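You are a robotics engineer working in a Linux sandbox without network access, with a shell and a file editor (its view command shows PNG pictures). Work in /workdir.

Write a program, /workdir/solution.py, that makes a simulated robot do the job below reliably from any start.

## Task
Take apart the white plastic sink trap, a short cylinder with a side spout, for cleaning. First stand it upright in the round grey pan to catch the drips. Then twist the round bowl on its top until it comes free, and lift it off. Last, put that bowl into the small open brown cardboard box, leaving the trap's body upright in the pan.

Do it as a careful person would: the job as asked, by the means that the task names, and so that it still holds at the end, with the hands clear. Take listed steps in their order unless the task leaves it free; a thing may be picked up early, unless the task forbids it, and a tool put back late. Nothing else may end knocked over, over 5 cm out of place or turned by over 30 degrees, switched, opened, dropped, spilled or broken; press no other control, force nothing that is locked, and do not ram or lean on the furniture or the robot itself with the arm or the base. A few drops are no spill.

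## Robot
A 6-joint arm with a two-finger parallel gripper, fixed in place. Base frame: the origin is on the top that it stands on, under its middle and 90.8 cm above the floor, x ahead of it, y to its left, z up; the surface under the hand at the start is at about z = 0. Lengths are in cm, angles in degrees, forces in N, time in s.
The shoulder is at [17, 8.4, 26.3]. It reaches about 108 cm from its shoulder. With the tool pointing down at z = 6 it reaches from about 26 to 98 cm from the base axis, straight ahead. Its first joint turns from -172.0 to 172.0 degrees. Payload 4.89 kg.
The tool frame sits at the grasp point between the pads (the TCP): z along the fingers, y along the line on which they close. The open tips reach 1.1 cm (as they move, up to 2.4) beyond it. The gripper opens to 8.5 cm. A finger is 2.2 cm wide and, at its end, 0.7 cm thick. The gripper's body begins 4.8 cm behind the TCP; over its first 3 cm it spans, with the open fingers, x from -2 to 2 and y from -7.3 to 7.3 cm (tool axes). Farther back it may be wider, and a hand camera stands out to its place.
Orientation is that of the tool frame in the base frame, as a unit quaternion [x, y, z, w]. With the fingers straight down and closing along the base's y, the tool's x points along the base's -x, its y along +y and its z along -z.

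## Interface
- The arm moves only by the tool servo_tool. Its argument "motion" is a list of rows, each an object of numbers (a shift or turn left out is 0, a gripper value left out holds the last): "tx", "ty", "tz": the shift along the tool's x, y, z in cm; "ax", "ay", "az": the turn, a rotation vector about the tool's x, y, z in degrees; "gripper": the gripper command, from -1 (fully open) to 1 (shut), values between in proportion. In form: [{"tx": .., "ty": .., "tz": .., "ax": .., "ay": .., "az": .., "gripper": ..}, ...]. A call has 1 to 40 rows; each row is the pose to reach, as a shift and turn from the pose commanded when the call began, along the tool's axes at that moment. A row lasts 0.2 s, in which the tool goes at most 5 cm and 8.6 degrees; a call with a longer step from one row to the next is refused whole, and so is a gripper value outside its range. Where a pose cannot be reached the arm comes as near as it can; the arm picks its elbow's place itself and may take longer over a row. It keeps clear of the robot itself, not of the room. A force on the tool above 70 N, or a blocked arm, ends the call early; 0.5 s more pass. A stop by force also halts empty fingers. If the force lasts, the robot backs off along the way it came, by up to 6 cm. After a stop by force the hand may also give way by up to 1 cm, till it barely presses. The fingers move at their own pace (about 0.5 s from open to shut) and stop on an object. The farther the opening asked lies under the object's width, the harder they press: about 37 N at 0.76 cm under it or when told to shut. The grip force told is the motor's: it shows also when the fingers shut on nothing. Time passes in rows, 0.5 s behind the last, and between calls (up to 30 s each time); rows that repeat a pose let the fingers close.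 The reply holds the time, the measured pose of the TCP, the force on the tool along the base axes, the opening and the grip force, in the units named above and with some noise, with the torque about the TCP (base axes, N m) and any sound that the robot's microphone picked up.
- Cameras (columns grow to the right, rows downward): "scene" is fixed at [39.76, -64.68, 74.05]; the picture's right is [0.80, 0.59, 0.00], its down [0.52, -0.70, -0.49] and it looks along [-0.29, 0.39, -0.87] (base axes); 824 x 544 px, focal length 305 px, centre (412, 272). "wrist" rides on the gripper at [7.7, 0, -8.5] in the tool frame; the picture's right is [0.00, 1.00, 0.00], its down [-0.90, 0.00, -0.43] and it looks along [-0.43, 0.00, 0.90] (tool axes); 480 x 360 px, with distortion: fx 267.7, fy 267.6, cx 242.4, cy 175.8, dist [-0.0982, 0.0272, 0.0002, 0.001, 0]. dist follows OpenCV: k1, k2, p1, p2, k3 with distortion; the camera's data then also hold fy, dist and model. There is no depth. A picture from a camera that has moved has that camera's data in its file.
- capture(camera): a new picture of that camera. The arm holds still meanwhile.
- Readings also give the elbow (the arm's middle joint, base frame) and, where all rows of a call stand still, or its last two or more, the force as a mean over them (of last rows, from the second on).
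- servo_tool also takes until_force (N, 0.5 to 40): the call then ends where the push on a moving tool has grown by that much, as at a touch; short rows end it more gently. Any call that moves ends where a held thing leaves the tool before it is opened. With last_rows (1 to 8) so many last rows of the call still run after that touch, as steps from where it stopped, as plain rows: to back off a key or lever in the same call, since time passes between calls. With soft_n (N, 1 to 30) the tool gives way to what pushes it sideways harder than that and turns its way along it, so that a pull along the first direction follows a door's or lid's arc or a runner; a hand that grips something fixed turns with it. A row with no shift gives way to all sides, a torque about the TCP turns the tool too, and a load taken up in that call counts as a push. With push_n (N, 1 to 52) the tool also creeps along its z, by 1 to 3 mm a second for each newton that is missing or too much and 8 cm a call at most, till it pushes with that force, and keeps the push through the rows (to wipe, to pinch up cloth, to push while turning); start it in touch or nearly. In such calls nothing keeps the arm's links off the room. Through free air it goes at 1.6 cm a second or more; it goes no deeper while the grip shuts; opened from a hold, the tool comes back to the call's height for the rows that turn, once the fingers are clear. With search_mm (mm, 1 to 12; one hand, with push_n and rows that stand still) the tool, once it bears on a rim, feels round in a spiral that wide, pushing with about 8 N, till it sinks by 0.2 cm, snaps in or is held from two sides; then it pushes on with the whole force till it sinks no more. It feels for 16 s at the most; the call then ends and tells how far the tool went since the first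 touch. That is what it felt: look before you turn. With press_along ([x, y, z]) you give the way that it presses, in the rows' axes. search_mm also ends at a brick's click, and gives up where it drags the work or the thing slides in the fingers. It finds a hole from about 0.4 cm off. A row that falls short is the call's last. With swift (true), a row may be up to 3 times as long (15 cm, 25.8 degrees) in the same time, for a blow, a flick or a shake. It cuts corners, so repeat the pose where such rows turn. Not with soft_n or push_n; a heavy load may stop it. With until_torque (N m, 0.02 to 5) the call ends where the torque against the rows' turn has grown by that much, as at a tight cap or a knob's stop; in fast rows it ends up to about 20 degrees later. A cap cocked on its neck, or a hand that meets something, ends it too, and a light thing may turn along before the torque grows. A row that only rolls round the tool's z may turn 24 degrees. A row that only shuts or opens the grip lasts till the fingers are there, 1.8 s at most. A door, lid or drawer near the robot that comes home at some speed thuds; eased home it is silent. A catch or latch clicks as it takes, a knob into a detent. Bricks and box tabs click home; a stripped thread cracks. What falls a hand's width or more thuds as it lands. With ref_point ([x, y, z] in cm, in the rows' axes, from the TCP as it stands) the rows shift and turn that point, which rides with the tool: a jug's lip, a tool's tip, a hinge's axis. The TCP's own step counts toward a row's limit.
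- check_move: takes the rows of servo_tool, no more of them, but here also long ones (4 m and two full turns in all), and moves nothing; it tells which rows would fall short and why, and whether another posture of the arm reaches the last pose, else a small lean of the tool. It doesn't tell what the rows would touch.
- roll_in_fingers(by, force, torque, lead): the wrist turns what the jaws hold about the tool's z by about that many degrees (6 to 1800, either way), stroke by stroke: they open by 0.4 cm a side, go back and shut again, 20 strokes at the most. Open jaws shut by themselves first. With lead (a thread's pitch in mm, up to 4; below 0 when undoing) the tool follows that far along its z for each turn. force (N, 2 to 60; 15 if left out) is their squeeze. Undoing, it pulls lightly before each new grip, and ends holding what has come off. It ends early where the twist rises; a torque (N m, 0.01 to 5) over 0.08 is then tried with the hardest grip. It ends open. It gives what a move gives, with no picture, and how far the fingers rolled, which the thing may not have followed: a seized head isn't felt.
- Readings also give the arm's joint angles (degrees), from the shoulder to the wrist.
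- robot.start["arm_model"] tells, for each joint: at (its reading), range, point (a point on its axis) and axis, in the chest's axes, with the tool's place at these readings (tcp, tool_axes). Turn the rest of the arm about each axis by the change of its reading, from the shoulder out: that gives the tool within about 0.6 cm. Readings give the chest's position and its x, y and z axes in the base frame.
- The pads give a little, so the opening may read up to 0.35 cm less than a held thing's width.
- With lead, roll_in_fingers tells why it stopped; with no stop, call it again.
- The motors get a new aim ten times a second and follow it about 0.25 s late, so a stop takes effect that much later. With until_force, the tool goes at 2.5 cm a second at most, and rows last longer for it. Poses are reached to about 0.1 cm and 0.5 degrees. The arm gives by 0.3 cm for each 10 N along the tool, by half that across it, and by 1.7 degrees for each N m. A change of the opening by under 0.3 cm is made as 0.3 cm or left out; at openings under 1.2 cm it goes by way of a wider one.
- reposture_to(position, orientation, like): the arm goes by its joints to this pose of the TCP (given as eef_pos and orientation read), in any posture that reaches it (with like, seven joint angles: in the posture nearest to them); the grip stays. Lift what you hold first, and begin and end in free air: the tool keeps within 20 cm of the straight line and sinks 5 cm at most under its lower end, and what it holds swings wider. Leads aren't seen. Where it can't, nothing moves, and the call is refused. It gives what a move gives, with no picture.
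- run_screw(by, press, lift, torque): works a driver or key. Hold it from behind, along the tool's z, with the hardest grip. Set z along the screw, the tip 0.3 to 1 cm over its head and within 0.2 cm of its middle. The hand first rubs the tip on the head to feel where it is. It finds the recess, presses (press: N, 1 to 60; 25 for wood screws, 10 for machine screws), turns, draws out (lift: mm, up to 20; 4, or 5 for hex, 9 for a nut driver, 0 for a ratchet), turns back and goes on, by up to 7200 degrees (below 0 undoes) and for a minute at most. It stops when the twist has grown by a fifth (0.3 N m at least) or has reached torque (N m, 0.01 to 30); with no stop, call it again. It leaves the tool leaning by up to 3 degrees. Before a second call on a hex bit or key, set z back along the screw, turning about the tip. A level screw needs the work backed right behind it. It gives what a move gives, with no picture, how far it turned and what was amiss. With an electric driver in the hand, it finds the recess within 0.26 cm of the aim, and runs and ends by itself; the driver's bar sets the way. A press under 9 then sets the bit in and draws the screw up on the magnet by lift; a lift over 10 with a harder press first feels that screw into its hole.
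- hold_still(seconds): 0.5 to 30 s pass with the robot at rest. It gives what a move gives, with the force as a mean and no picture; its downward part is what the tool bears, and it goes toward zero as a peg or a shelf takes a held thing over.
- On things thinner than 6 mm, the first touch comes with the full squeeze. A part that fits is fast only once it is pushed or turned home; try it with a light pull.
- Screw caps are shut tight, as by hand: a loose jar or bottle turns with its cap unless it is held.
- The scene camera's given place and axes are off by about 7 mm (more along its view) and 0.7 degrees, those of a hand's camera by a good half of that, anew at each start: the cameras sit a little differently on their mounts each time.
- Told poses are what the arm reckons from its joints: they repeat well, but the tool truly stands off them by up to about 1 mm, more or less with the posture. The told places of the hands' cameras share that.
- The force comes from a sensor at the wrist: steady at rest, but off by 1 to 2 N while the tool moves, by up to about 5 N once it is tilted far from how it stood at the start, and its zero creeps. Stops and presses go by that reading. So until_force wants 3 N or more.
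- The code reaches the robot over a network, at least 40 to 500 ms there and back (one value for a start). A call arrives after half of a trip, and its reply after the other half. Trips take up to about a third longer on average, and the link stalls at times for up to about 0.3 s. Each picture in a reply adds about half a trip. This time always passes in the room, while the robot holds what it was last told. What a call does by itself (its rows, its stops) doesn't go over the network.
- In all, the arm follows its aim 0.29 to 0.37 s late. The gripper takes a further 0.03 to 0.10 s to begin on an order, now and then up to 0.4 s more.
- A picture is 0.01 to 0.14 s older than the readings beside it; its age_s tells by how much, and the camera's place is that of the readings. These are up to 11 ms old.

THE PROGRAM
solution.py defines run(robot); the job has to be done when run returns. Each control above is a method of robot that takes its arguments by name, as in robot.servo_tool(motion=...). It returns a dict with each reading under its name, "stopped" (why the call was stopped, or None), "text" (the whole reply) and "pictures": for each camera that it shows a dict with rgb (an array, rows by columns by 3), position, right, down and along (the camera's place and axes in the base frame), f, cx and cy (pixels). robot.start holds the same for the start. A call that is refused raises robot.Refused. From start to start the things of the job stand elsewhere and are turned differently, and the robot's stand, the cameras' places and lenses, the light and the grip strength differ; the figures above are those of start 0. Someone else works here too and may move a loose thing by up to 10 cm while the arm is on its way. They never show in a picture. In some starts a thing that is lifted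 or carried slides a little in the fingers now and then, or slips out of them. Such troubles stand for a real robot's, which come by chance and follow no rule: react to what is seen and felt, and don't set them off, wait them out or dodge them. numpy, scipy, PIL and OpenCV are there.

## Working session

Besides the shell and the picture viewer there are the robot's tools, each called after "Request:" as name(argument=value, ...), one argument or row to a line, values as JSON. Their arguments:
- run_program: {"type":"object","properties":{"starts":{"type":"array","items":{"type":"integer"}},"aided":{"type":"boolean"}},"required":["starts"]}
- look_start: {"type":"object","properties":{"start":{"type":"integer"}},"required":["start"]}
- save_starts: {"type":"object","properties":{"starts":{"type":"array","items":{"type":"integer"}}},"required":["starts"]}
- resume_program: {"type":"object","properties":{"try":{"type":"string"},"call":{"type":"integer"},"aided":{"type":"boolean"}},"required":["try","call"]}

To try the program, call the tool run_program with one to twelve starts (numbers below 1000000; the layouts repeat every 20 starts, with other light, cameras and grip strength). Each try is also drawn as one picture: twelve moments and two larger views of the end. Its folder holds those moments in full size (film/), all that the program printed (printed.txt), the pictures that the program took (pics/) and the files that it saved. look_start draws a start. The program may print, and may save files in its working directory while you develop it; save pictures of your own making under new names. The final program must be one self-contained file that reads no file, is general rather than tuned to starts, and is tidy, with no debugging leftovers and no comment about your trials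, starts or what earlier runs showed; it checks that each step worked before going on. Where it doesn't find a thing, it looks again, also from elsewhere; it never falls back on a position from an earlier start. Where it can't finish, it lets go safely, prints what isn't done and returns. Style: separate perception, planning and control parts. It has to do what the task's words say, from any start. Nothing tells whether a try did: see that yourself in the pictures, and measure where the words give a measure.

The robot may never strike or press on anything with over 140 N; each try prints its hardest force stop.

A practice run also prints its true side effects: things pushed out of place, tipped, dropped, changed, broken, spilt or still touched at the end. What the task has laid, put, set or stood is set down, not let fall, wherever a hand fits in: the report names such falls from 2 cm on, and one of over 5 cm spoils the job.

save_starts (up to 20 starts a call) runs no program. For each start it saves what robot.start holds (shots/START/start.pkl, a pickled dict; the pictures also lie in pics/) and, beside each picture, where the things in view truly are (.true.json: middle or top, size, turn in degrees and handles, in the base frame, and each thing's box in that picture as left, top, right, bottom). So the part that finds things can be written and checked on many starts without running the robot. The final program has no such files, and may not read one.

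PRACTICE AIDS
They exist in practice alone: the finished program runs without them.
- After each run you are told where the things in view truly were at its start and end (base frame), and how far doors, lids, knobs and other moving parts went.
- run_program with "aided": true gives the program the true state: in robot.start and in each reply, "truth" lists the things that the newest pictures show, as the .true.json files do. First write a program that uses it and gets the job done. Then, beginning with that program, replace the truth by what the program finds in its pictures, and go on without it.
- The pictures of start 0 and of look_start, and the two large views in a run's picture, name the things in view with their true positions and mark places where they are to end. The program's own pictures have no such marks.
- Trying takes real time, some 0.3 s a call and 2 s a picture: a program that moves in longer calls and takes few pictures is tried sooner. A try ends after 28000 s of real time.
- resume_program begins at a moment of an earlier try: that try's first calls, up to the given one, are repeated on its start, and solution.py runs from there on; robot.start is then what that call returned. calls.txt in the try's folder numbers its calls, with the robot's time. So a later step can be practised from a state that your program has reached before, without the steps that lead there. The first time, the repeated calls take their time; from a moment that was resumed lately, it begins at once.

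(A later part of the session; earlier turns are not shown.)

```bash
cd /workdir; cat > dev/aided.py <<'EOF'
import pickle, json
import numpy as np
from scipy.spatial.transform import Rotation as Rot
FLIP = Rot.from_matrix(np.diag([-1., 1, -1]))
def wrap(a): return (a + 180) % 360 - 180
def unit(a): return np.array([np.cos(np.radians(a)), np.sin(np.radians(a))])
def attitude(heading, lean=0.0):
    return Rot.from_euler('ZY', [heading, -lean], degrees=True) * FLIP
def swing(xy):
    x, y = xy[0] - 6, xy[1]
    return np.degrees(np.arctan2(y, x) - np.arcsin(13.4 / np.hypot(x, y)))
def truth(r, name):
    for x in r['truth']:
        if x['name'] == name: return x
def show(r, names=('bottle trap','trap bowl','drip pan','small open carton')):
    print('      ', ' | '.join(f"{n[-5:]} {t['centre']} {t['yaw']} {t['tilt']}" for n in names for t in [truth(r, n)] if t))
class Arm:
    def __init__(s, robot):
        s.r = robot; s.last = robot.start; s.shots = []
    @property
    def pos(s): return np.array(s.last['eef_pos'], float)
    @property
    def rot(s): return Rot.from_quat(s.last['orientation'])
    def angles(s):
        h, l, _ = (s.rot * FLIP.inv()).as_euler('ZYX', degrees=True)
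        j = s.last['joint angles']; g = j[0] - j[6]
        return g + wrap(h - g), -l
    def move(s, p, heading=None, lean=0.0, step=4.0, tol=None, **kw):
        p = np.asarray(p, float)
        h0, l0 = s.angles(); p0 = s.pos
        heading = h0 if heading is None else heading
        n = max(1, int(np.ceil(max(np.linalg.norm(p - p0) / step, np.hypot(heading - h0, lean - l0) / 7.5))))
        T = np.arange(1, n + 1) / n
        per = 20 if abs(heading - h0) > 150 else 40
        for k in range(0, n, per):
            inv = s.rot.inv(); here = s.pos
            rows = [dict(zip(('tx','ty','tz','ax','ay','az'), map(float, np.r_[inv.apply(p0 + t * (p - p0) - here), (inv * attitude(h0 + t * (heading - h0), l0 + t * (lean - l0))).as_rotvec(degrees=True)]))) for t in T[k:k + per]]
            s.last = s.r.servo_tool(motion=rows, **kw)
            if s.last['stopped']: break
        if tol and not s.last['stopped'] and np.linalg.norm(p - s.pos) > tol:
            s.move(p, heading, lean, step)
        if s.last['stopped'] or np.linalg.norm(p - s.pos) > 0.3: s.log(f'move {np.round(p,1)}')
        return s.last
    def grip(s, g):
        s.last = s.r.servo_tool(motion=[{'gripper': g}])
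    def log(s, tag):
        l = s.last
        print(tag, l['time'], l['eef_pos'], np.round(s.angles(), 1), 'F', l['force'], 'T', l['ft_torque'], 'w', l['grip_width'], l['finger_force'], l['stopped'] or '', [x for x in l['text'].split('\n') if 'sound' in x or 'hear' in x] or '')
    def snap(s, tag, cam='wrist'):
        r = s.r.capture(camera=cam)
        s.shots.append(dict(tag=tag, cam=cam, pic=r['pictures'][cam], truth=r['truth'], pos=s.pos, quat=s.last['orientation'], width=s.last['grip_width']))
        return r
    def look(s, target, dist, heading, lean, tag):
        R = attitude(heading, lean)
        cam = np.asarray(target, float) - dist * R.apply([-0.34, 0, 0.94])
        s.move(cam - R.apply([7.7, 0, -8.5]), heading, lean)
        return s.snap(tag)
def run(robot):
    a = Arm(robot)
    try: job(robot, a)
    finally: pickle.dump(a.shots, open('shots.pkl', 'wb'))
def job(robot, a):
    known = {}
    def upd(r):
        for t in r['truth']: known[t['name']] = t
    C = lambda n: np.array(known[n]['centre'])
    def boxpose():
        t = known['small open carton']; return C('small open carton')[:2] - 0.8 * unit(t['yaw'] + 90), t['yaw']
    upd(robot.start)
    mid = (C('drip pan') + C('trap bowl') + C('small open carton'))[:2] / 3
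    az = np.degrees(np.arctan2(mid[1], mid[0]))
    a.move([*(55 * unit(az)), 42], az, -10); upd(a.snap('survey')); upd(a.snap('survey', 'scene'))
    b, yaw = boxpose(); j = swing(b)
    for dh, d in ((90, 30), (0, 34), (-90, 30)): upd(a.look([*b, 7], d, j + dh, 0, 'box'))
    p = C('drip pan'); j = swing(p)
    for dh, d in ((-60, 28), (60, 28)): upd(a.look([*p[:2], 5], d, j + dh, 0, 'pan'))
    p = C('trap bowl'); j = swing(p)
    for dh, d in ((-90, 24), (0, 30), (90, 24)): upd(a.look([*p[:2], 8], d, j + dh, 0, 'trap'))
    for k in range(3):
        p = C('trap bowl')
        a.move([*p[:2], 15], j, tol=0.1); upd(a.snap('pregrasp'))
        if np.linalg.norm(p - C('trap bowl')) < 0.3: break
        print('TRAP MOVED', p, C('trap bowl'))
    a.move([*p[:2], 7.3], j, step=1.5, until_force=8)
    a.last = robot.hold_still(seconds=0.5); a.log('pre')
    a.grip(1); a.log('grip')
    a.move([*p[:2], 14.5], j, step=2)
    a.last = robot.hold_still(seconds=0.5); a.log('lifted')
    spout = known['bottle trap']['yaw']
    for k in range(3):
        pan = C('drip pan')
        q = pan[:2] - 2.0 * unit(spout)
        a.move([*q, 14.5], j, tol=0.1); r = a.snap('overpan'); upd(r); show(r)
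        if np.linalg.norm(pan - C('drip pan')) < 0.3: break
        print('PAN MOVED', pan, C('drip pan'))
    if a.last['grip_width'] < 6: print('LOST'); a.snap('lost', 'scene'); a.grip(-1); a.move([*q, 25], j); a.snap('lost'); return
    a.move([*q, 6.5], j, step=0.5, until_force=4); a.log('down')
    a.last = robot.servo_tool(motion=[{}] * 12, push_n=52); a.log('push')
    for i in range(10):
        a.last = robot.servo_tool(motion=[{'az': -4 * (k + 1)} for k in range(3)], push_n=52); print(f"T {a.last['ft_torque'][2]} F {a.last['force'][2]}", end='; ')
        if abs(a.last['ft_torque'][2]) < 0.18: break
    a.log('loose'); show(a.snap('loose'))
    turned = 0
    for stroke, depth in ((300, 9.2), (240, 10.2)):
        a.last = robot.servo_tool(motion=[{'tz': -a.last['force'][2] / 19}])
        a.grip(-1)
        j = swing(q)
        a.move([*q, 15], j); r = a.snap('inpan'); upd(r); show(r)
        q = C('trap bowl')[:2]
        a.move([*q, depth], j - 160, tol=0.1)
        a.grip(1)
        a.last = robot.servo_tool(motion=[{}] * 4 + [{'az': -15 * (k + 1)} for k in range(stroke // 15)], push_n=15); a.log('stroke')
    a.move([*q, a.pos[2] + 1.0], step=0.5); a.last = robot.hold_still(seconds=0.5); a.log('lift0')
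    a.move([*q, 13], step=1); a.last = robot.hold_still(seconds=0.5); a.log('lift1')
    r = a.snap('lifted'); upd(r); show(r)
    a.move([*q, 20])
    for k in range(3):
        b, yaw = boxpose(); j = swing(b); h = j + np.clip(wrap(yaw - j), -172, 172)
        t = b - 0.35 * unit(yaw) - 0.5 * unit(yaw + 90)
        a.move([*t, 19], h, tol=0.1); r = a.snap('overbox'); upd(r); show(r)
        if np.linalg.norm(b - boxpose()[0]) < 0.3: break
        print('BOX MOVED', b, boxpose())
    if a.last['grip_width'] < 6: print('LOST'); a.snap('lost', 'scene'); a.grip(-1); a.move([*t, 25]); a.snap('lost'); return
    a.move([*t, 3.8], h, step=0.5, until_force=3); a.log('placed'); a.snap('placed', 'scene')
    a.grip(-0.8); a.log('open')
    a.move([*t, 22], h, step=2); show(a.snap('end'))
    a.look([*q, 6], 26, swing(q), 0, 'body')
EOF
cp dev/aided.py solution.py
```

```text
(no output)
```

Request:
run_program(
  starts=[0,1,7],
  aided=true,
)

```text
start 0: the program ran to its end; ended at 128 s after 67 calls; force stops 0; side effects: none; picture: runs/007_start0/film.png
truly, at the start (base frame, cm): bottle trap middle [57.9, -57.9, 3.5], turned -45.0 degrees; drip pan middle [69.3, -41.0, 2.5], turned -45.0 degrees; trap bowl middle [56.6, -56.6, 7.8], turned -45.0 degrees; small open carton middle [53.3, -22.6, 6.6], turned -84.0 degrees; hinge plate middle [49.6, -22.6, 0.9], turned -85.0 degrees; snag list middle [33.2, -29.0, 0.0], its own corners [[46.1, -28.9, 0.0], [28.9, -16.8, 0.1], [20.3, -29.1, 0.0], [37.5, -41.2, 0.0]], 100% lying open
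truly, at the end (base frame, cm): bottle trap middle [69.1, -40.8, 3.9], turned -35.0 degrees; drip pan middle [69.3, -41.1, 2.5], turned -45.0 degrees; trap bowl middle [52.1, -22.4, 3.6], turned 50.0 degrees; small open carton middle [53.3, -22.6, 6.6], turned -84.0 degrees; brass nut middle [43.1, -48.8, 0.7], turned -45.0 degrees; line laser switch middle [83.9, -65.8, 10.8], turned to -0.0 degrees (shut 0.0, open 50.0); line laser middle [84.9, -63.6, 5.0], turned 155.0 degrees; snag list middle [33.2, -29.0, 0.0], its own corners [[46.1, -28.9, 0.0], [28.9, -16.8, 0.1], [20.3, -29.1, 0.0], [37.5, -41.2, 0.0]], 100% lying open
truly, parts that move: line laser switch turns from 0 (shut) to 50 (open) degrees: -0 at the start, -0 to -0 on the way, -0 at the end
9.69, 7.82] [-58.6   0.3] F [0.2, -0.6, -1.0] T [0.07, 0.01, 0.0] w 6.97 36.9 stopped in row 16: the force on the tool changed by as much as was asked; the commanded pose now lies on the row's line, as far along as the tool got 
push 58.1 [68.06, -39.88, 7.14] [-58.6   0.8] F [-7.8, 8.0, 49.9] T [0.27, 0.23, -0.01] w 7.04 36.8  
T -0.48 F 48.6; T -0.34 F 49.1; T -0.14 F 48.0; loose 62.4 [68.3, -40.05, 7.14] [-22.8   0.9] F [0.2, 2.4, 48.0] T [0.48, 0.13, -0.14] w 7.04 36.4  
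        trap [69.7, -41.2, 3.9] -37.0 0 |  bowl [68.2, -40.0, 8.2] -10.0 0 | p pan [69.3, -41.0, 2.5] -45.0 0 | arton [53.3, -22.6, 6.6] -84.0 0
        trap [69.3, -40.9, 3.9] -37.0 0 |  bowl [67.7, -39.7, 8.2] -9.0 0 | p pan [69.3, -41.0, 2.5] -45.0 0 | arton [53.3, -22.6, 6.6] -84.0 0
stroke 82.1 [67.83, -39.8, 9.44] [96.6  0.2] F [-3.1, 1.5, 16.1] T [0.12, 0.07, -0.08] w 6.97 36.7  
        trap [69.3, -40.8, 3.9] -35.0 0 |  bowl [67.7, -39.7, 8.4] -69.0 0 | p pan [69.3, -41.0, 2.5] -45.0 0 | arton [53.3, -22.6, 6.6] -84.0 0
stroke 102.2 [67.84, -39.72, 10.32] [36.2  0.3] F [1.6, -0.2, 15.4] T [0.39, -0.04, -0.11] w 6.91 36.8  
move [ 67.7 -39.7  11.3] 103.7 [67.54, -39.62, 10.53] [36.5 -0.3] F [-0.4, -0.7, -0.9] T [0.09, -0.07, -0.01] w 6.91 36.6  
lift0 104.8 [67.53, -39.63, 10.54] [36.5 -0.3] F [-0.3, -0.8, -0.8] T [0.1, -0.05, 0.0] w 6.91 36.6  
lift1 107.5 [67.7, -39.69, 13.0] [36.5 -0.3] F [-0.3, -0.4, -1.0] T [0.05, -0.05, -0.03] w 6.91 36.9  
        trap [69.1, -40.8, 3.9] -35.0 0 |  bowl [67.7, -39.7, 11.2] 171.0 0 | p pan [69.3, -41.1, 2.5] -45.0 0 | arton [53.3, -22.6, 6.6] -84.0 0
        trap [69.1, -40.8, 3.9] -35.0 0 |  bowl [51.9, -22.3, 17.2] 50.0 0 | p pan [69.3, -41.1, 2.5] -45.0 0 | arton [53.3, -22.6, 6.6] -84.0 0
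move [ 52.  -22.4   3.8] 121.4 [52.06, -22.4, 5.38] [-84.2   0.3] F [0.3, -0.4, 1.6] T [0.04, 0.07, 0.0] w 6.91 36.3 stopped in row 30: the force on the tool changed by as much as was asked; the commanded pose now lies on the row's line, as far along as the tool got 
placed 121.4 [52.06, -22.4, 5.38] [-84.2   0.3] F [0.3, -0.4, 1.6] T [0.04, 0.07, 0.0] w 6.91 36.3 stopped in row 30: the force on the tool changed by as much as was asked; the commanded pose now lies on the row's line, as far along as the tool got 
open 122.9 [52.06, -22.4, 5.39] [-84.2   0.3] F [0.1, -0.4, 0.1] T [0.07, 0.01, 0.0] w 7.69 0.0  
        trap [69.1, -40.8, 3.9] -35.0 0 |  bowl [52.1, -22.4, 3.6] 50.0 0 | p pan [69.3, -41.1, 2.5] -45.0 0 | arton [53.3, -22.6, 6.6] -84.0 0

start 1: the program ran to its end; ended at 121 s after 67 calls; force stops 0; side effects: none; picture: runs/007_start1/film.png
truly, at the start (base frame, cm): bottle trap middle [58.0, -57.9, 3.5], turned -45.0 degrees; drip pan middle [69.3, -41.0, 2.5], turned -45.0 degrees; trap bowl middle [56.6, -56.5, 7.8], turned -45.0 degrees; small open carton middle [63.1, -26.5, 6.6], turned 139.0 degrees; hinge plate middle [65.8, -24.0, 0.9], turned 138.0 degrees
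truly, at the end (base frame, cm): bottle trap middle [69.0, -40.6, 3.9], turned -34.0 degrees; drip pan middle [69.3, -41.0, 2.5], turned -45.0 degrees; trap bowl middle [64.3, -25.9, 3.6], turned -92.0 degrees; small open carton middle [63.1, -26.5, 6.6], turned 139.0 degrees; hinge plate middle [62.3, -29.2, 0.9], turned 139.0 degrees; brass nut middle [43.2, -48.8, 0.7], turned -45.0 degrees; line laser switch middle [83.9, -65.7, 10.8], turned to -0.0 degrees (shut 0.0, open 50.0); line laser middle [84.9, -63.6, 5.0], turned 155.0 degrees; snag list middle [33.2, -29.0, 0.0], its own corners [[46.1, -28.8, 0.0], [28.9, -16.8, 0.1], [20.3, -29.1, 0.0], [37.5, -41.1, 0.0]], 100% lying open
truly, parts that move: line laser switch turns from 0 (shut) to 50 (open) degrees: -0 at the start, -0 to -0 on the way, -0 at the end
.63, 7.72] [-58.4   0. ] F [0.6, -0.3, 0.1] T [-0.01, 0.05, 0.01] w 6.96 28.6 stopped in row 17: the force on the tool changed by as much as was asked; the commanded pose now lies on the row's line, as far along as the tool got 
push 53.3 [68.09, -39.82, 7.15] [-58.4   1.1] F [-9.1, 5.8, 49.9] T [-0.07, 0.02, 0.0] w 7.03 28.7  
T -0.44 F 49.3; T -0.3 F 49.4; T -0.11 F 50.8; loose 57.2 [68.29, -40.05, 7.14] [-22.6   1.5] F [-0.9, 0.9, 50.8] T [0.17, 0.0, -0.11] w 7.03 28.6  
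        trap [69.8, -41.3, 3.9] -38.0 0 |  bowl [68.3, -40.0, 8.2] -10.0 0 | p pan [69.3, -41.0, 2.5] -45.0 0 | arton [63.1, -26.5, 6.6] 139.0 0
        trap [69.2, -40.8, 3.9] -38.0 0 |  bowl [67.7, -39.6, 8.2] -10.0 0 | p pan [69.3, -41.0, 2.5] -45.0 0 | arton [63.1, -26.5, 6.6] 139.0 0
stroke 75.1 [67.8, -39.72, 9.51] [96.6 -0.4] F [0.6, -1.1, 14.3] T [-0.08, 0.02, -0.02] w 6.96 29.0  
        trap [69.2, -40.8, 3.9] -36.0 0 |  bowl [67.6, -39.6, 8.4] -70.0 0 | p pan [69.3, -41.0, 2.5] -45.0 0 | arton [63.1, -26.5, 6.6] 139.0 0
stroke 94.5 [67.76, -39.72, 10.32] [36.5 -0.1] F [-0.3, 1.9, 13.7] T [-0.02, -0.02, -0.08] w 6.86 27.8  
move [ 67.6 -39.6  11.3] 95.8 [67.45, -39.48, 10.51] [36.6 -0.1] F [0.4, -0.2, -0.8] T [-0.03, 0.03, 0.0] w 6.86 27.7  
lift0 97.0 [67.46, -39.48, 10.52] [36.6 -0.1] F [0.2, 0.1, -1.0] T [-0.03, 0.02, 0.0] w 6.86 28.0  
lift1 99.4 [67.6, -39.65, 13.05] [36.6 -0.1] F [0.3, 0.3, -1.3] T [-0.05, 0.05, -0.02] w 6.86 28.6  
        trap [69.0, -40.6, 3.9] -34.0 0 |  bowl [67.5, -39.7, 11.3] 169.0 0 | p pan [69.3, -41.0, 2.5] -45.0 0 | arton [63.1, -26.5, 6.6] 139.0 0
        trap [69.0, -40.6, 3.9] -34.0 0 |  bowl [64.3, -25.8, 17.2] -92.0 0 | p pan [69.3, -41.0, 2.5] -45.0 0 | arton [63.1, -26.5, 6.6] 139.0 0
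move [ 64.2 -25.7   3.8] 111.0 [64.26, -25.82, 5.35] [135.5  -0.3] F [0.0, -0.5, 1.2] T [0.05, -0.03, 0.0] w 6.86 27.7 stopped in row 30: the force on the tool changed by as much as was asked; the commanded pose now lies on the row's line, as far along as the tool got 
placed 111.0 [64.26, -25.82, 5.35] [135.5  -0.3] F [0.0, -0.5, 1.2] T [0.05, -0.03, 0.0] w 6.86 27.7 stopped in row 30: the force on the tool changed by as much as was asked; the commanded pose now lies on the row's line, as far along as the tool got 
open 112.3 [64.26, -25.81, 5.35] [135.5  -0.3] F [0.0, -0.2, -0.1] T [0.01, 0.0, 0.0] w 7.69 0.0  
        trap [69.0, -40.6, 3.9] -34.0 0 |  bowl [64.3, -25.9, 3.6] -92.0 0 | p pan [69.3, -41.0, 2.5] -45.0 0 | arton [63.1, -26.5, 6.6] 139.0 0

start 7: the program ran to its end; ended at 54 s after 34 calls; force stops 0; side effects: none; picture: runs/007_start7/film.png
truly, at the start (base frame, cm): bottle trap middle [82.0, 0.0, 3.5], turned 0.0 degrees; drip pan middle [78.0, 20.0, 2.5], turned 0.0 degrees; trap bowl middle [80.0, 0.0, 7.8], turned 0.0 degrees; small open carton middle [70.8, 45.5, 6.6], turned 80.0 degrees
truly, at the end (base frame, cm): bottle trap middle [78.1, -1.0, 3.5], turned -52.0 degrees; drip pan middle [78.0, 20.0, 2.5], turned 0.0 degrees; trap bowl middle [76.9, 0.6, 7.8], turned -52.0 degrees; small open carton middle [70.8, 45.5, 6.6], turned 80.0 degrees; line laser switch middle [105.8, 12.8, 10.8], turned to -0.0 degrees (shut 0.0, open 50.0); hinge plate middle [74.4, 44.5, 0.9], turned 79.0 degrees; line laser middle [105.0, 15.0, 5.0], turned -160.0 degrees; brass nut middle [65.0, -4.0, 0.7], turned 0.0 degrees; snag list middle [44.0, 3.0, 0.0], its own corners [[53.0, 12.2, 0.0], [32.4, 8.6, 0.1],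 [35.0, -6.2, 0.0], [55.6, -2.6, 0.0]], 100% lying open
truly, parts that move: line laser switch turns from 0 (shut) to 50 (open) degrees: -0 at the start, -0 to -0 on the way, -0 at the end; top narrow island unit drawer slides from 0 (shut) to 475 (open) mm: 0 at the start, 0 to 0 on the way, 0 at the end
pre 42.7 [79.99, -0.02, 7.29] [-10.4  -0. ] F [-0.2, 0.1, 0.2] T [-0.02, -0.03, 0.01] w 8.53 0.1  
grip 44.4 [79.98, -0.03, 7.34] [-10.4  -0. ] F [0.1, 0.4, 0.0] T [-0.11, 0.03, 0.01] w 6.96 43.0  
move [80.   0.  14.5] 45.9 [80.02, 0.0, 14.49] [-10.4  -0.2] F [0.5, -0.4, -0.6] T [0.05, 0.07, -0.02] w 2.87 3.9 stopped in row 4: the held thing left the tool; the commanded pose is now the measured one 
lifted 47.0 [80.02, 0.0, 14.48] [-10.4  -0.1] F [0.4, -0.2, -0.7] T [0.03, 0.06, 0.0] w 0.0 31.1  
        trap [78.1, -1.0, 3.5] -52.0 0 |  bowl [76.9, 0.6, 7.8] -52.0 0 | p pan [78.0, 20.0, 2.5] 0.0 0 | arton [70.8, 45.5, 6.6] 80.0 0
LOST
```

```bash
cd /workdir; python3 - <<'EOF'
s=open('dev/aided.py').read()
s=s.replace("FLIP = Rot","LOG = []\ndef print(*a, end='\\n'): LOG.append(' '.join(map(str, a)) + end)\nFLIP = Rot",1)
s=s.replace("finally: pickle.dump(a.shots, open('shots.pkl', 'wb'))","finally:\n        pickle.dump(a.shots, open('shots.pkl', 'wb')); open('log.txt', 'w').write(''.join(LOG))")
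i=s.index("    for k in range(3):\n        p = C('trap bowl')"); k=s.index("    a.move([*q, 6.5], j")
s=s[:i]+'''    for attempt in range(3):
        for k in range(3):
            p = C('trap bowl'); j = swing(p)
            a.move([*p[:2], 15], j, tol=0.1); upd(a.snap('pregrasp'))
            if np.linalg.norm(p - C('trap bowl')) < 0.3: break
            print('TRAP MOVED', p, C('trap bowl'))
        a.move([*p[:2], p[2] - 0.5], j, step=1.5, until_force=8)
        a.last = robot.hold_still(seconds=0.5); a.log('pre')
        a.grip(1); a.log('grip')
        a.move([*p[:2], 14.5], j, step=2)
        a.last = robot.hold_still(seconds=0.5); a.log('lifted')
        spout = known['bottle trap']['yaw']
        for k in range(3):
            if a.last['grip_width'] < 6: break
            pan = C('drip pan')
            q = pan[:2] - 2.0 * unit(spout)
            a.move([*q, 14.5], j, tol=0.1); r = a.snap('overpan'); upd(r); show(r)
            if np.linalg.norm(pan - C('drip pan')) < 0.3: break
            print('PAN MOVED', pan, C('drip pan'))
        if a.last['grip_width'] > 6: break
        print('LOST TRAP'); a.grip(-1); a.move([*a.pos[:2], 28], j); r = a.snap('lost', 'scene'); upd(r); show(r)
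        p = C('trap bowl'); j = swing(p)
        for dh, d in ((-90, 28), (0, 32), (90, 28)): upd(a.look([*p[:2], 6], d, j + dh, 0, 'lost'))
        if known['bottle trap']['tilt'] > 5: print('TIPPED'); return
'''+s[k:]
s=s.replace("if a.last['grip_width'] < 6: print('LOST'); a.snap('lost', 'scene'); a.grip(-1); a.move([*t, 25]); a.snap('lost'); return",
"if a.last['grip_width'] < 6:\n        print('LOST BOWL'); a.grip(-1); a.move([*a.pos[:2], 28]); r = a.snap('lost', 'scene'); upd(r); show(r); p = C('trap bowl'); j = swing(p)\n        for dh, d in ((-90, 28), (0, 32), (90, 28)): upd(a.look([*p[:2], 4], d, j + dh, 0, 'lost'))\n        return")
s=s.replace("        b, yaw = boxpose(); j = swing(b); h =","        if a.last['grip_width'] < 6: break\n        b, yaw = boxpose(); j = swing(b); h =")
open('dev/aided.py','w').write(s)
EOF
cp dev/aided.py solution.py
```

```text
(no output)
```

Request:
run_program(
  starts=[2,3,4,5,6,7,8,9,10],
  aided=true,
)

```text
start 2: the program ran to its end; ended at 138 s after 67 calls; force stops 0; side effects: none; picture: runs/008_start2/film.png
truly, at the start (base frame, cm): bottle trap middle [58.0, -57.9, 3.5], turned -45.0 degrees; drip pan middle [69.3, -41.0, 2.5], turned -45.0 degrees; trap bowl middle [56.6, -56.5, 7.8], turned -45.0 degrees; small open carton middle [44.3, -14.2, 6.6], turned 78.0 degrees; snag list middle [33.2, -29.0, 0.0], its own corners [[46.1, -28.8, 0.0], [28.9, -16.8, 0.1], [20.3, -29.1, 0.0], [37.5, -41.1, 0.0]], 100% lying open; brass nut middle [43.2, -48.8, 0.7], turned -45.0 degrees
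truly, at the end (base frame, cm): bottle trap middle [69.6, -40.3, 3.9], turned -24.0 degrees; drip pan middle [69.3, -41.0, 2.5], turned -45.0 degrees; trap bowl middle [45.7, -14.8, 3.6], turned -153.0 degrees; small open carton middle [44.6, -14.2, 6.6], turned 78.0 degrees; brass nut middle [43.2, -48.8, 0.7], turned -45.0 degrees; line laser middle [84.9, -63.6, 5.0], turned 155.0 degrees; snag list middle [33.2, -29.0, 0.0], its own corners [[46.1, -28.8, 0.0], [28.9, -16.8, 0.1], [20.3, -29.1, 0.0], [37.5, -41.1, 0.0]], 100% lying open
truly, parts that move: hinge adjusting screw turns from 0 (shut) to 360 (open) degrees: -0 at the start, -0 to -0 on the way, -0 at the end

start 3: the program ran to its end; ended at 128 s after 68 calls; force stops 0; side effects: none; picture: runs/008_start3/film.png
truly, at the start (base frame, cm): bottle trap middle [57.9, -57.9, 3.5], turned -45.0 degrees; drip pan middle [69.3, -41.0, 2.5], turned -45.0 degrees; trap bowl middle [56.6, -56.6, 7.8], turned -45.0 degrees; small open carton middle [47.9, -10.8, 6.6], turned 136.0 degrees; brass nut middle [43.1, -48.8, 0.7], turned -45.0 degrees; snag list middle [33.2, -29.0, 0.0], its own corners [[46.1, -28.9, 0.0], [28.9, -16.8, 0.1], [20.3, -29.1, 0.0], [37.5, -41.2, 0.0]], 100% lying open; hinge plate middle [47.0, -13.5, 0.9], turned 137.0 degrees
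truly, at the end (base frame, cm): bottle trap middle [69.2, -40.6, 3.9], turned -34.0 degrees; drip pan middle [69.3, -41.1, 2.5], turned -45.0 degrees; trap bowl middle [49.0, -10.1, 3.6], turned -96.0 degrees; small open carton middle [47.9, -10.8, 6.6], turned 136.0 degrees; brass nut middle [43.1, -48.8, 0.7], turned -45.0 degrees; line laser switch middle [83.9, -65.8, 10.8], turned to -0.0 degrees (shut 0.0, open 50.0); line laser middle [84.9, -63.6, 5.0], turned 155.0 degrees; snag list middle [33.2, -29.0, 0.0], its own corners [[46.1, -28.9, 0.0], [28.9, -16.8, 0.1], [20.3, -29.1, 0.0], [37.5, -41.2, 0.0]], 100% lying open
truly, parts that move: hinge adjusting screw turns from 0 (shut) to 360 (open) degrees: -0 at the start, -0 to -0 on the way, -0 at the end; line laser switch turns from 0 (shut) to 50 (open) degrees: -0 at the start, -0 to -0 on the way, -0 at the end

start 4: the program ran to its end; ended at 133 s after 69 calls; force stops 0; side effects: none; picture: runs/008_start4/film.png
truly, at the start (base frame, cm): bottle trap middle [58.0, -57.9, 3.5], turned -45.0 degrees; drip pan middle [69.3, -41.0, 2.5], turned -45.0 degrees; trap bowl middle [56.6, -56.5, 7.8], turned -45.0 degrees; small open carton middle [52.9, -12.6, 6.6], turned -168.0 degrees; hinge plate middle [52.5, -8.9, 0.9], turned -169.0 degrees; hinge plate middle [54.6, -14.9, 0.9], turned -167.0 degrees
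truly, at the end (base frame, cm): bottle trap middle [69.3, -40.8, 3.9], turned -40.0 degrees; drip pan middle [69.3, -41.0, 2.5], turned -45.0 degrees; trap bowl middle [53.0, -11.3, 3.6], turned -39.0 degrees; small open carton middle [52.9, -12.6, 6.6], turned -168.0 degrees; brass nut middle [43.2, -48.8, 0.7], turned -45.0 degrees; line laser switch middle [83.9, -65.7, 10.8], turned to -0.0 degrees (shut 0.0, open 50.0); line laser middle [84.9, -63.6, 5.0], turned 155.0 degrees; snag list middle [33.2, -29.0, 0.0], its own corners [[46.1, -28.8, 0.0], [28.9, -16.8, 0.1], [20.3, -29.1, 0.0], [37.5, -41.1, 0.0]], 100% lying open
truly, parts that move: hinge adjusting screw turns from 0 (shut) to 360 (open) degrees: -0 at the start, -0 to -0 on the way, -0 at the end; line laser switch turns from 0 (shut) to 50 (open) degrees: -0 at the start, -0 to -0 on the way, -0 at the end

start 5: the program ran to its end; ended at 142 s after 68 calls; force stops 0; side effects: none; picture: runs/008_start5/film.png
truly, at the start (base frame, cm): bottle trap middle [58.0, -57.9, 3.5], turned -45.0 degrees; drip pan middle [69.3, -41.0, 2.5], turned -45.0 degrees; trap bowl middle [56.6, -56.5, 7.8], turned -45.0 degrees; small open carton middle [57.1, -0.8, 6.6], turned 146.0 degrees; snag list middle [33.2, -29.0, 0.0], its own corners [[46.1, -28.8, 0.0], [28.9, -16.8, 0.1], [20.3, -29.1, 0.0], [37.5, -41.1, 0.0]], 100% lying open; brass nut middle [43.2, -48.8, 0.7], turned -45.0 degrees
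truly, at the end (base frame, cm): bottle trap middle [69.7, -40.2, 3.9], turned -33.0 degrees; drip pan middle [69.4, -41.0, 2.5], turned -45.0 degrees; trap bowl middle [58.0, 0.2, 3.6], turned -83.0 degrees; small open carton middle [57.1, -0.8, 6.6], turned 146.0 degrees; line laser switch middle [83.9, -65.7, 10.8], turned to -0.0 degrees (shut 0.0, open 50.0); brass nut middle [43.2, -48.8, 0.7], turned -45.0 degrees; line laser middle [84.9, -63.6, 5.0], turned 155.0 degrees; snag list middle [33.2, -29.0, 0.0], its own corners [[46.1, -28.8, 0.0], [28.9, -16.8, 0.1], [20.3, -29.1, 0.0], [37.5, -41.1, 0.0]], 100% lying open
truly, parts that move: hinge adjusting screw turns from 0 (shut) to 360 (open) degrees: -0 at the start, -0 to -0 on the way, -0 at the end; line laser switch turns from 0 (shut) to 50 (open) degrees: -0 at the start, -0 to -0 on the way, -0 at the end

start 6: the program ran to its end; ended at 120 s after 68 calls; force stops 0; side effects: none; picture: runs/008_start6/film.png
truly, at the start (base frame, cm): bottle trap middle [58.0, -57.9, 3.5], turned -45.0 degrees; drip pan middle [69.3, -41.0, 2.5], turned -45.0 degrees; trap bowl middle [56.6, -56.5, 7.8], turned -45.0 degrees; small open carton middle [55.0, -16.5, 6.6], turned 139.0 degrees; hinge plate middle [54.2, -19.2, 0.9], turned 139.0 degrees; hinge plate middle [57.8, -14.0, 0.9], turned 137.0 degrees; hinged side panel middle [26.9, 1.4, 1.9], turned 132.0 degrees; snag list middle [33.2, -29.0, 0.0], its own corners [[46.1, -28.8, 0.0], [28.9, -16.8, 0.1], [20.3, -29.1, 0.0], [37.5, -41.1, 0.0]], 100% lying open
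truly, at the end (base frame, cm): bottle trap middle [68.8, -41.0, 3.9], turned -38.0 degrees; drip pan middle [69.3, -41.1, 2.5], turned -45.0 degrees; small open carton middle [55.0, -16.5, 6.6], turned 139.0 degrees; brass nut middle [43.2, -48.8, 0.7], turned -45.0 degrees; line laser middle [84.9, -63.6, 5.0], turned 155.0 degrees; snag list middle [33.2, -29.0, 0.0], its own corners [[46.1, -28.8, 0.0], [28.9, -16.8, 0.1], [20.3, -29.1, 0.0], [37.5, -41.1, 0.0]], 100% lying open
truly, parts that move: line laser switch turns from 0 (shut) to 50 (open) degrees: -0 at the start, -0 to -0 on the way, -0 at the end; hinge adjusting screw turns from 0 (shut) to 360 (open) degrees: -0 at the start, -0 to -0 on the way, -0 at the end

start 7: the program ran to its end; ended at 175 s after 99 calls; force stops 0; side effects: none; picture: runs/008_start7/film.png
truly, at the start (base frame, cm): bottle trap middle [82.0, 0.0, 3.5], turned 0.0 degrees; drip pan middle [78.0, 20.0, 2.5], turned 0.0 degrees; trap bowl middle [80.0, 0.0, 7.8], turned 0.0 degrees; small open carton middle [70.8, 45.5, 6.6], turned 80.0 degrees
truly, at the end (base frame, cm): bottle trap middle [77.4, 20.0, 3.9], turned 12.0 degrees; drip pan middle [78.0, 20.0, 2.5], turned 0.0 degrees; trap bowl middle [72.0, 44.9, 3.6], turned -146.0 degrees; small open carton middle [70.9, 45.5, 6.6], turned 80.0 degrees; brass nut middle [65.0, -4.0, 0.7], turned 0.0 degrees; line laser switch middle [105.8, 12.8, 10.8], turned to -0.0 degrees (shut 0.0, open 50.0); line laser middle [105.0, 15.0, 5.0], turned -160.0 degrees; snag list middle [44.0, 3.0, 0.0], its own corners [[53.0, 12.2, 0.0], [32.4, 8.6, 0.1], [35.0, -6.2, 0.0], [55.6, -2.6, 0.0]], 100% lying open
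truly, parts that move: line laser switch turns from 0 (shut) to 50 (open) degrees: -0 at the start, -0 to -0 on the way, -0 at the end; top narrow island unit drawer slides from 0 (shut) to 475 (open) mm: 0 at the start, 0 to 0 on the way, 0 at the end

start 8: the program ran to its end; ended at 134 s after 69 calls; force stops 0; side effects: none; picture: runs/008_start8/film.png
truly, at the start (base frame, cm): bottle trap middle [58.0, -57.9, 3.5], turned -45.0 degrees; drip pan middle [69.3, -41.0, 2.5], turned -45.0 degrees; trap bowl middle [56.6, -56.5, 7.8], turned -45.0 degrees; small open carton middle [62.4, -2.5, 6.6], turned -141.0 degrees; brass nut middle [43.2, -48.8, 0.7], turned -45.0 degrees; snag list middle [33.2, -29.0, 0.0], its own corners [[46.1, -28.8, 0.0], [28.9, -16.8, 0.1], [20.3, -29.1, 0.0], [37.5, -41.1, 0.0]], 100% lying open
truly, at the end (base frame, cm): bottle trap middle [69.4, -40.4, 3.9], turned -36.0 degrees; drip pan middle [69.4, -40.9, 2.5], turned -45.0 degrees; brass nut middle [43.2, -48.8, 0.7], turned -45.0 degrees; line laser switch middle [83.9, -65.7, 10.8], turned to -0.0 degrees (shut 0.0, open 50.0); line laser middle [84.9, -63.6, 5.0], turned 155.0 degrees; snag list middle [33.2, -29.0, 0.0], its own corners [[46.1, -28.8, 0.0], [28.9, -16.8, 0.1], [20.3, -29.1, 0.0], [37.5, -41.1, 0.0]], 100% lying open
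truly, parts that move: line laser switch turns from 0 (shut) to 50 (open) degrees: -0 at the start, -0 to -0 on the way, -0 at the end; top wide island unit drawer slides from 0 (shut) to 475 (open) mm: 0 at the start, 0 to 0 on the way, 0 at the end; second wide island unit drawer slides from 0 (shut) to 475 (open) mm: 0 at the start, 0 to 0 on the way, 0 at the end

start 9: the program ran to its end; ended at 143 s after 69 calls; force stops 0; side effects: none; picture: runs/008_start9/film.png
truly, at the start (base frame, cm): bottle trap middle [58.0, -57.9, 3.5], turned -45.0 degrees; drip pan middle [69.3, -41.0, 2.5], turned -45.0 degrees; trap bowl middle [56.6, -56.5, 7.8], turned -45.0 degrees; small open carton middle [54.9, 3.9, 6.6], turned 174.0 degrees
truly, at the end (base frame, cm): bottle trap middle [69.3, -40.4, 3.9], turned -36.0 degrees; drip pan middle [69.4, -41.0, 2.5], turned -45.0 degrees; small open carton middle [54.9, 4.0, 6.6], turned 174.0 degrees; brass nut middle [43.2, -48.8, 0.7], turned -45.0 degrees; line laser switch middle [83.9, -65.7, 10.8], turned to -0.0 degrees (shut 0.0, open 50.0); line laser middle [84.9, -63.6, 5.0], turned 155.0 degrees; snag list middle [33.2, -29.0, 0.0], its own corners [[46.1, -28.8, 0.0], [28.9, -16.8, 0.1], [20.3, -29.1, 0.0], [37.5, -41.1, 0.0]], 100% lying open
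truly, parts that move: hinge adjusting screw turns from 0 (shut) to 360 (open) degrees: -0 at the start, -0 to -0 on the way, -0 at the end; line laser switch turns from 0 (shut) to 50 (open) degrees: -0 at the start, -0 to -0 on the way, -0 at the end

start 10: the program ran to its end; ended at 113 s after 67 calls; force stops 0; side effects: none; picture: runs/008_start10/film.png
truly, at the start (base frame, cm): bottle trap middle [57.9, -57.9, 3.5], turned -45.0 degrees; drip pan middle [69.3, -41.0, 2.5], turned -45.0 degrees; trap bowl middle [56.6, -56.6, 7.8], turned -45.0 degrees; small open carton middle [62.9, -5.5, 6.6], turned -5.0 degrees; snag list middle [33.2, -29.0, 0.0], its own corners [[46.1, -28.9, 0.0], [28.9, -16.8, 0.1], [20.3, -29.1, 0.0], [37.5, -41.2, 0.0]], 100% lying open; brass nut middle [43.1, -48.8, 0.7], turned -45.0 degrees; hinge plate middle [62.1, -9.1, 0.9], turned -7.0 degrees
truly, at the end (base frame, cm): bottle trap middle [69.2, -40.6, 3.9], turned -37.0 degrees; drip pan middle [69.3, -41.0, 2.5], turned -45.0 degrees; trap bowl middle [62.6, -6.9, 3.6], turned 124.0 degrees; small open carton middle [62.9, -5.6, 6.6], turned -5.0 degrees; brass nut middle [43.1, -48.8, 0.7], turned -45.0 degrees; line laser middle [84.9, -63.6, 5.0], turned 155.0 degrees; snag list middle [33.2, -29.0, 0.0], its own corners [[46.1, -28.9, 0.0], [28.9, -16.8, 0.1], [20.3, -29.1, 0.0], [37.5, -41.2, 0.0]], 100% lying open
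```

Request:
run_program(
  starts=[11,12,13,14,15,16,17,18,19],
  aided=true,
)

```text
start 11: the program ran to its end; ended at 113 s after 66 calls; force stops 0; side effects: none; picture: runs/009_start11/film.png
truly, at the start (base frame, cm): bottle trap middle [58.0, -57.9, 3.5], turned -45.0 degrees; drip pan middle [69.3, -41.0, 2.5], turned -45.0 degrees; trap bowl middle [56.6, -56.5, 7.8], turned -45.0 degrees; small open carton middle [67.2, -15.8, 6.6], turned -3.0 degrees
truly, at the end (base frame, cm): bottle trap middle [69.2, -40.6, 3.9], turned -36.0 degrees; drip pan middle [69.3, -41.1, 2.5], turned -45.0 degrees; trap bowl middle [66.7, -17.3, 3.6], turned 130.0 degrees; small open carton middle [67.1, -16.1, 6.6], turned -3.0 degrees; hinge plate middle [66.5, -19.7, 0.9], turned -4.0 degrees; brass nut middle [43.2, -48.8, 0.7], turned -45.0 degrees; line laser switch middle [83.9, -65.7, 10.8], turned to -0.0 degrees (shut 0.0, open 50.0); line laser middle [84.9, -63.6, 5.0], turned 155.0 degrees; snag list middle [33.2, -29.0, 0.0], its own corners [[46.1, -28.8, 0.0], [28.9, -16.8, 0.1], [20.3, -29.1, 0.0], [37.5, -41.1, 0.0]], 100% lying open
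truly, parts that move: line laser switch turns from 0 (shut) to 50 (open) degrees: -0 at the start, -0 to -0 on the way, -0 at the end

start 12: the program ran to its end; ended at 134 s after 68 calls; force stops 0; side effects: none; picture: runs/009_start12/film.png
truly, at the start (base frame, cm): bottle trap middle [57.9, -57.9, 3.5], turned -45.0 degrees; drip pan middle [69.3, -41.0, 2.5], turned -45.0 degrees; trap bowl middle [56.6, -56.6, 7.8], turned -45.0 degrees; small open carton middle [47.9, -15.4, 6.6], turned 139.0 degrees
truly, at the end (base frame, cm): bottle trap middle [69.3, -40.4, 3.9], turned -34.0 degrees; drip pan middle [69.3, -41.0, 2.5], turned -45.0 degrees; small open carton middle [48.0, -15.3, 6.6], turned 139.0 degrees; brass nut middle [43.1, -48.8, 0.7], turned -45.0 degrees; line laser switch middle [83.9, -65.8, 10.8], turned to -0.0 degrees (shut 0.0, open 50.0); line laser middle [84.9, -63.6, 5.0], turned 155.0 degrees; hinge plate middle [47.2, -18.0, 0.9], turned 139.0 degrees; snag list middle [33.2, -29.0, 0.0], its own corners [[46.1, -28.9, 0.0], [28.9, -16.8, 0.1], [20.3, -29.1, 0.0], [37.5, -41.2, 0.0]], 100% lying open
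truly, parts that move: hinge adjusting screw turns from 0 (shut) to 360 (open) degrees: -0 at the start, -0 to -0 on the way, -0 at the end; line laser switch turns from 0 (shut) to 50 (open) degrees: -0 at the start, -0 to -0 on the way, -0 at the end

start 13: the program ran to its end; ended at 139 s after 82 calls; force stops 0; side effects: none; picture: runs/009_start13/film.png
truly, at the start (base frame, cm): bottle trap middle [58.0, -57.9, 3.5], turned -45.0 degrees; drip pan middle [69.3, -41.0, 2.5], turned -45.0 degrees; trap bowl middle [56.6, -56.5, 7.8], turned -45.0 degrees; small open carton middle [64.4, -18.1, 6.6], turned -30.0 degrees; hinge plate middle [64.7, -15.3, 0.9], turned -29.0 degrees; hinge plate middle [62.2, -21.1, 0.9], turned -31.0 degrees; hinge adjusting screw middle [25.5, 2.9, 3.5], turned to -0.0 degrees (shut 0.0, open 360.0); snag list middle [33.2, -29.0, 0.0], its own corners [[46.1, -28.8, 0.0], [28.9, -16.8, 0.1], [20.3, -29.1, 0.0], [37.5, -41.1, 0.0]], 100% lying open; hinged side panel middle [26.9, 1.4, 1.9], turned 132.0 degrees
truly, at the end (base frame, cm): bottle trap middle [68.8, -40.5, 3.9], turned -25.0 degrees; drip pan middle [69.4, -41.0, 2.5], turned -45.0 degrees; trap bowl middle [63.4, -19.1, 3.6], turned 116.0 degrees; small open carton middle [64.4, -18.2, 6.6], turned -30.0 degrees; hinge plate middle [62.2, -21.2, 0.9], turned -31.0 degrees; brass nut middle [43.2, -48.8, 0.7], turned -45.0 degrees; line laser switch middle [83.9, -65.7, 10.8], turned to -0.0 degrees (shut 0.0, open 50.0); line laser middle [84.9, -63.6, 5.0], turned 155.0 degrees; snag list middle [33.2, -29.0, 0.0], its own corners [[46.1, -28.8, 0.0], [28.9, -16.8, 0.1], [20.3, -29.1, 0.0], [37.5, -41.1, 0.0]], 100%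 lying open
truly, parts that move: hinge adjusting screw turns from 0 (shut) to 360 (open) degrees: -0 at the start, -0 to -0 on the way, -0 at the end; line laser switch turns from 0 (shut) to 50 (open) degrees: -0 at the start, -0 to -0 on the way, -0 at the end

start 14: the program ran to its end; ended at 141 s after 67 calls; force stops 0; side effects: none; picture: runs/009_start14/film.png
truly, at the start (base frame, cm): bottle trap middle [57.9, -57.9, 3.5], turned -45.0 degrees; drip pan middle [69.3, -41.0, 2.5], turned -45.0 degrees; trap bowl middle [56.6, -56.6, 7.8], turned -45.0 degrees; small open carton middle [63.2, -9.4, 6.6], turned 19.0 degrees; snag list middle [33.2, -29.0, 0.0], its own corners [[46.1, -28.9, 0.0], [28.9, -16.8, 0.1], [20.3, -29.1, 0.0], [37.5, -41.2, 0.0]], 100% lying open; brass nut middle [43.1, -48.8, 0.7], turned -45.0 degrees; hinge plate middle [64.0, -13.0, 0.9], turned 18.0 degrees; hinge plate middle [61.2, -7.3, 0.9], turned 19.0 degrees
truly, at the end (base frame, cm): bottle trap middle [69.2, -40.6, 3.9], turned -34.0 degrees; drip pan middle [69.4, -41.0, 2.5], turned -45.0 degrees; trap bowl middle [63.2, -10.7, 3.6], turned 150.0 degrees; small open carton middle [63.2, -9.5, 6.6], turned 19.0 degrees; brass nut middle [43.1, -48.8, 0.7], turned -45.0 degrees; line laser switch middle [83.9, -65.8, 10.8], turned to -0.0 degrees (shut 0.0, open 50.0); line laser middle [84.9, -63.6, 5.0], turned 155.0 degrees; snag list middle [33.2, -29.0, 0.0], its own corners [[46.1, -28.9, 0.0], [28.9, -16.8, 0.1], [20.3, -29.1, 0.0], [37.5, -41.2, 0.0]], 100% lying open
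truly, parts that move: line laser switch turns from 0 (shut) to 50 (open) degrees: -0 at the start, -0 to -0 on the way, -0 at the end

start 15: the program ran to its end; ended at 117 s after 66 calls; force stops 0; side effects: none; picture: runs/009_start15/film.png
truly, at the start (base frame, cm): bottle trap middle [57.9, -57.9, 3.5], turned -45.0 degrees; drip pan middle [69.3, -41.0, 2.5], turned -45.0 degrees; trap bowl middle [56.6, -56.6, 7.8], turned -45.0 degrees; small open carton middle [61.4, 0.1, 6.6], turned -51.0 degrees
truly, at the end (base frame, cm): bottle trap middle [69.0, -40.8, 3.9], turned -35.0 degrees; drip pan middle [69.3, -41.1, 2.5], turned -45.0 degrees; small open carton middle [61.4, 0.1, 6.6], turned -50.0 degrees; brass nut middle [43.1, -48.8, 0.7], turned -45.0 degrees; line laser middle [84.9, -63.6, 5.0], turned 155.0 degrees; snag list middle [33.2, -29.0, 0.0], its own corners [[46.1, -28.9, 0.0], [28.9, -16.8, 0.1], [20.3, -29.1, 0.0], [37.5, -41.2, 0.0]], 100% lying open
truly, parts that move: hinge adjusting screw turns from 0 (shut) to 360 (open) degrees: -0 at the start, -0 to -0 on the way, -0 at the end

start 16: the program ran to its end; ended at 114 s after 66 calls; force stops 0; side effects: drip pan was pushed out of place; picture: runs/009_start16/film.png
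truly, at the start (base frame, cm): bottle trap middle [58.0, -57.9, 3.5], turned -45.0 degrees; drip pan middle [69.3, -41.0, 2.5], turned -45.0 degrees; trap bowl middle [56.6, -56.5, 7.8], turned -45.0 degrees; small open carton middle [47.1, -10.2, 6.6], turned 54.0 degrees; hinge plate middle [49.9, -12.7, 0.9], turned 52.0 degrees; hinge plate middle [44.3, -9.6, 0.9], turned 54.0 degrees
truly, at the end (base frame, cm): bottle trap middle [46.1, -10.5, 4.8], turned 160.0 degrees; drip pan middle [68.0, -37.3, 2.5], turned 171.0 degrees; trap bowl middle [47.9, -11.2, 9.1], turned 171.0 degrees; small open carton middle [47.0, -10.1, 6.6], turned 54.0 degrees; brass nut middle [43.2, -48.8, 0.7], turned -45.0 degrees; line laser switch middle [83.9, -65.7, 10.8], turned to -0.0 degrees (shut 0.0, open 50.0); line laser middle [84.9, -63.6, 5.0], turned 155.0 degrees; snag list middle [33.2, -29.0, 0.0], its own corners [[46.1, -28.8, 0.0], [28.9, -16.8, 0.1], [20.3, -29.1, 0.0], [37.5, -41.1, 0.0]], 100% lying open
truly, parts that move: hinge adjusting screw turns from 0 (shut) to 360 (open) degrees: -0 at the start, -0 to -0 on the way, -0 at the end; line laser switch turns from 0 (shut) to 50 (open) degrees: -0 at the start, -0 to -0 on the way, -0 at the end

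start 17: the program ran to its end; ended at 127 s after 67 calls; force stops 0; side effects: none; picture: runs/009_start17/film.png
truly, at the start (base frame, cm): bottle trap middle [57.9, -57.9, 3.5], turned -45.0 degrees; drip pan middle [69.3, -41.0, 2.5], turned -45.0 degrees; trap bowl middle [56.6, -56.6, 7.8], turned -45.0 degrees; small open carton middle [50.3, -20.4, 6.6], turned 138.0 degrees; hinge plate middle [49.4, -23.1, 0.9], turned 138.0 degrees; hinge plate middle [53.1, -17.9, 0.9], turned 137.0 degrees; snag list middle [33.2, -29.0, 0.0], its own corners [[46.1, -28.9, 0.0], [28.9, -16.8, 0.1], [20.3, -29.1, 0.0], [37.5, -41.2, 0.0]], 100% lying open; brass nut middle [43.1, -48.8, 0.7], turned -45.0 degrees
truly, at the end (base frame, cm): bottle trap middle [69.0, -40.9, 3.9], turned -34.0 degrees; drip pan middle [69.3, -41.1, 2.5], turned -45.0 degrees; trap bowl middle [51.5, -19.8, 3.6], turned -99.0 degrees; small open carton middle [50.3, -20.4, 6.6], turned 138.0 degrees; brass nut middle [43.1, -48.8, 0.7], turned -45.0 degrees; line laser switch middle [83.9, -65.8, 10.8], turned to -0.0 degrees (shut 0.0, open 50.0); line laser middle [84.9, -63.6, 5.0], turned 155.0 degrees; snag list middle [33.2, -29.0, 0.0], its own corners [[46.1, -28.9, 0.0], [28.9, -16.8, 0.1], [20.3, -29.1, 0.0], [37.5, -41.2, 0.0]], 100% lying open
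truly, parts that move: hinge adjusting screw turns from 0 (shut) to 360 (open) degrees: -0 at the start, -0 to -0 on the way, -0 at the end; line laser switch turns from 0 (shut) to 50 (open) degrees: -0 at the start, -0 to -0 on the way, -0 at the end

start 18: the program ran to its end; ended at 150 s after 85 calls; force stops 0; side effects: none; picture: runs/009_start18/film.png
truly, at the start (base frame, cm): bottle trap middle [58.0, -57.9, 3.5], turned -45.0 degrees; drip pan middle [69.3, -41.0, 2.5], turned -45.0 degrees; trap bowl middle [56.6, -56.5, 7.8], turned -45.0 degrees; small open carton middle [56.1, -18.3, 6.6], turned -67.0 degrees; hinge plate middle [58.0, -16.2, 0.9], turned -67.0 degrees; hinge plate middle [52.5, -19.3, 0.9], turned -68.0 degrees
truly, at the end (base frame, cm): bottle trap middle [69.9, -38.8, 3.9], turned 8.0 degrees; drip pan middle [70.3, -39.2, 2.5], turned -55.0 degrees; small open carton middle [56.1, -18.3, 6.6], turned -67.0 degrees; brass nut middle [43.2, -48.8, 0.7], turned -45.0 degrees; line laser switch middle [83.9, -65.7, 10.8], turned to -0.0 degrees (shut 0.0, open 50.0); line laser middle [84.9, -63.6, 5.0], turned 155.0 degrees; snag list middle [33.2, -29.0, 0.0], its own corners [[46.1, -28.8, 0.0], [28.9, -16.8, 0.1], [20.3, -29.1, 0.0], [37.5, -41.1, 0.0]], 100% lying open
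truly, parts that move: line laser switch turns from 0 (shut) to 50 (open) degrees: -0 at the start, -0 to -0 on the way, -0 at the end

start 19: the program ran to its end; ended at 142 s after 66 calls; force stops 0; side effects: none; picture: runs/009_start19/film.png
truly, at the start (base frame, cm): bottle trap middle [82.0, 0.0, 3.5], turned 0.0 degrees; drip pan middle [78.0, 20.0, 2.5], turned 0.0 degrees; trap bowl middle [80.0, 0.0, 7.8], turned 0.0 degrees; small open carton middle [64.0, 37.8, 6.6], turned 71.0 degrees; snag list middle [44.0, 3.0, 0.0], its own corners [[53.0, 12.2, 0.0], [32.4, 8.6, 0.1], [35.0, -6.2, 0.0], [55.6, -2.6, 0.0]], 100% lying open; brass nut middle [65.0, -4.0, 0.7], turned 0.0 degrees
truly, at the end (base frame, cm): bottle trap middle [77.6, 20.0, 3.9], turned 8.0 degrees; drip pan middle [78.1, 20.0, 2.5], turned 0.0 degrees; trap bowl middle [65.2, 36.9, 3.6], turned -159.0 degrees; small open carton middle [64.2, 37.8, 6.6], turned 71.0 degrees; hinge plate middle [67.5, 36.2, 0.9], turned 70.0 degrees; hinge plate middle [61.3, 37.5, 0.9], turned 71.0 degrees; brass nut middle [65.0, -4.0, 0.7], turned 0.0 degrees; line laser middle [105.0, 15.0, 5.0], turned -160.0 degrees; snag list middle [44.0, 3.0, 0.0], its own corners [[53.0, 12.2, 0.0], [32.4, 8.6, 0.1], [35.0, -6.2, 0.0], [55.6, -2.6, 0.0]], 100% lying open
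truly, parts that move: line laser switch turns from 0 (shut) to 50 (open) degrees: -0 at the start, -0 to -0 on the way, -0 at the end; top narrow island unit drawer slides from 0 (shut) to 475 (open) mm: 0 at the start, 0 to 0 on the way, 0 at the end
```

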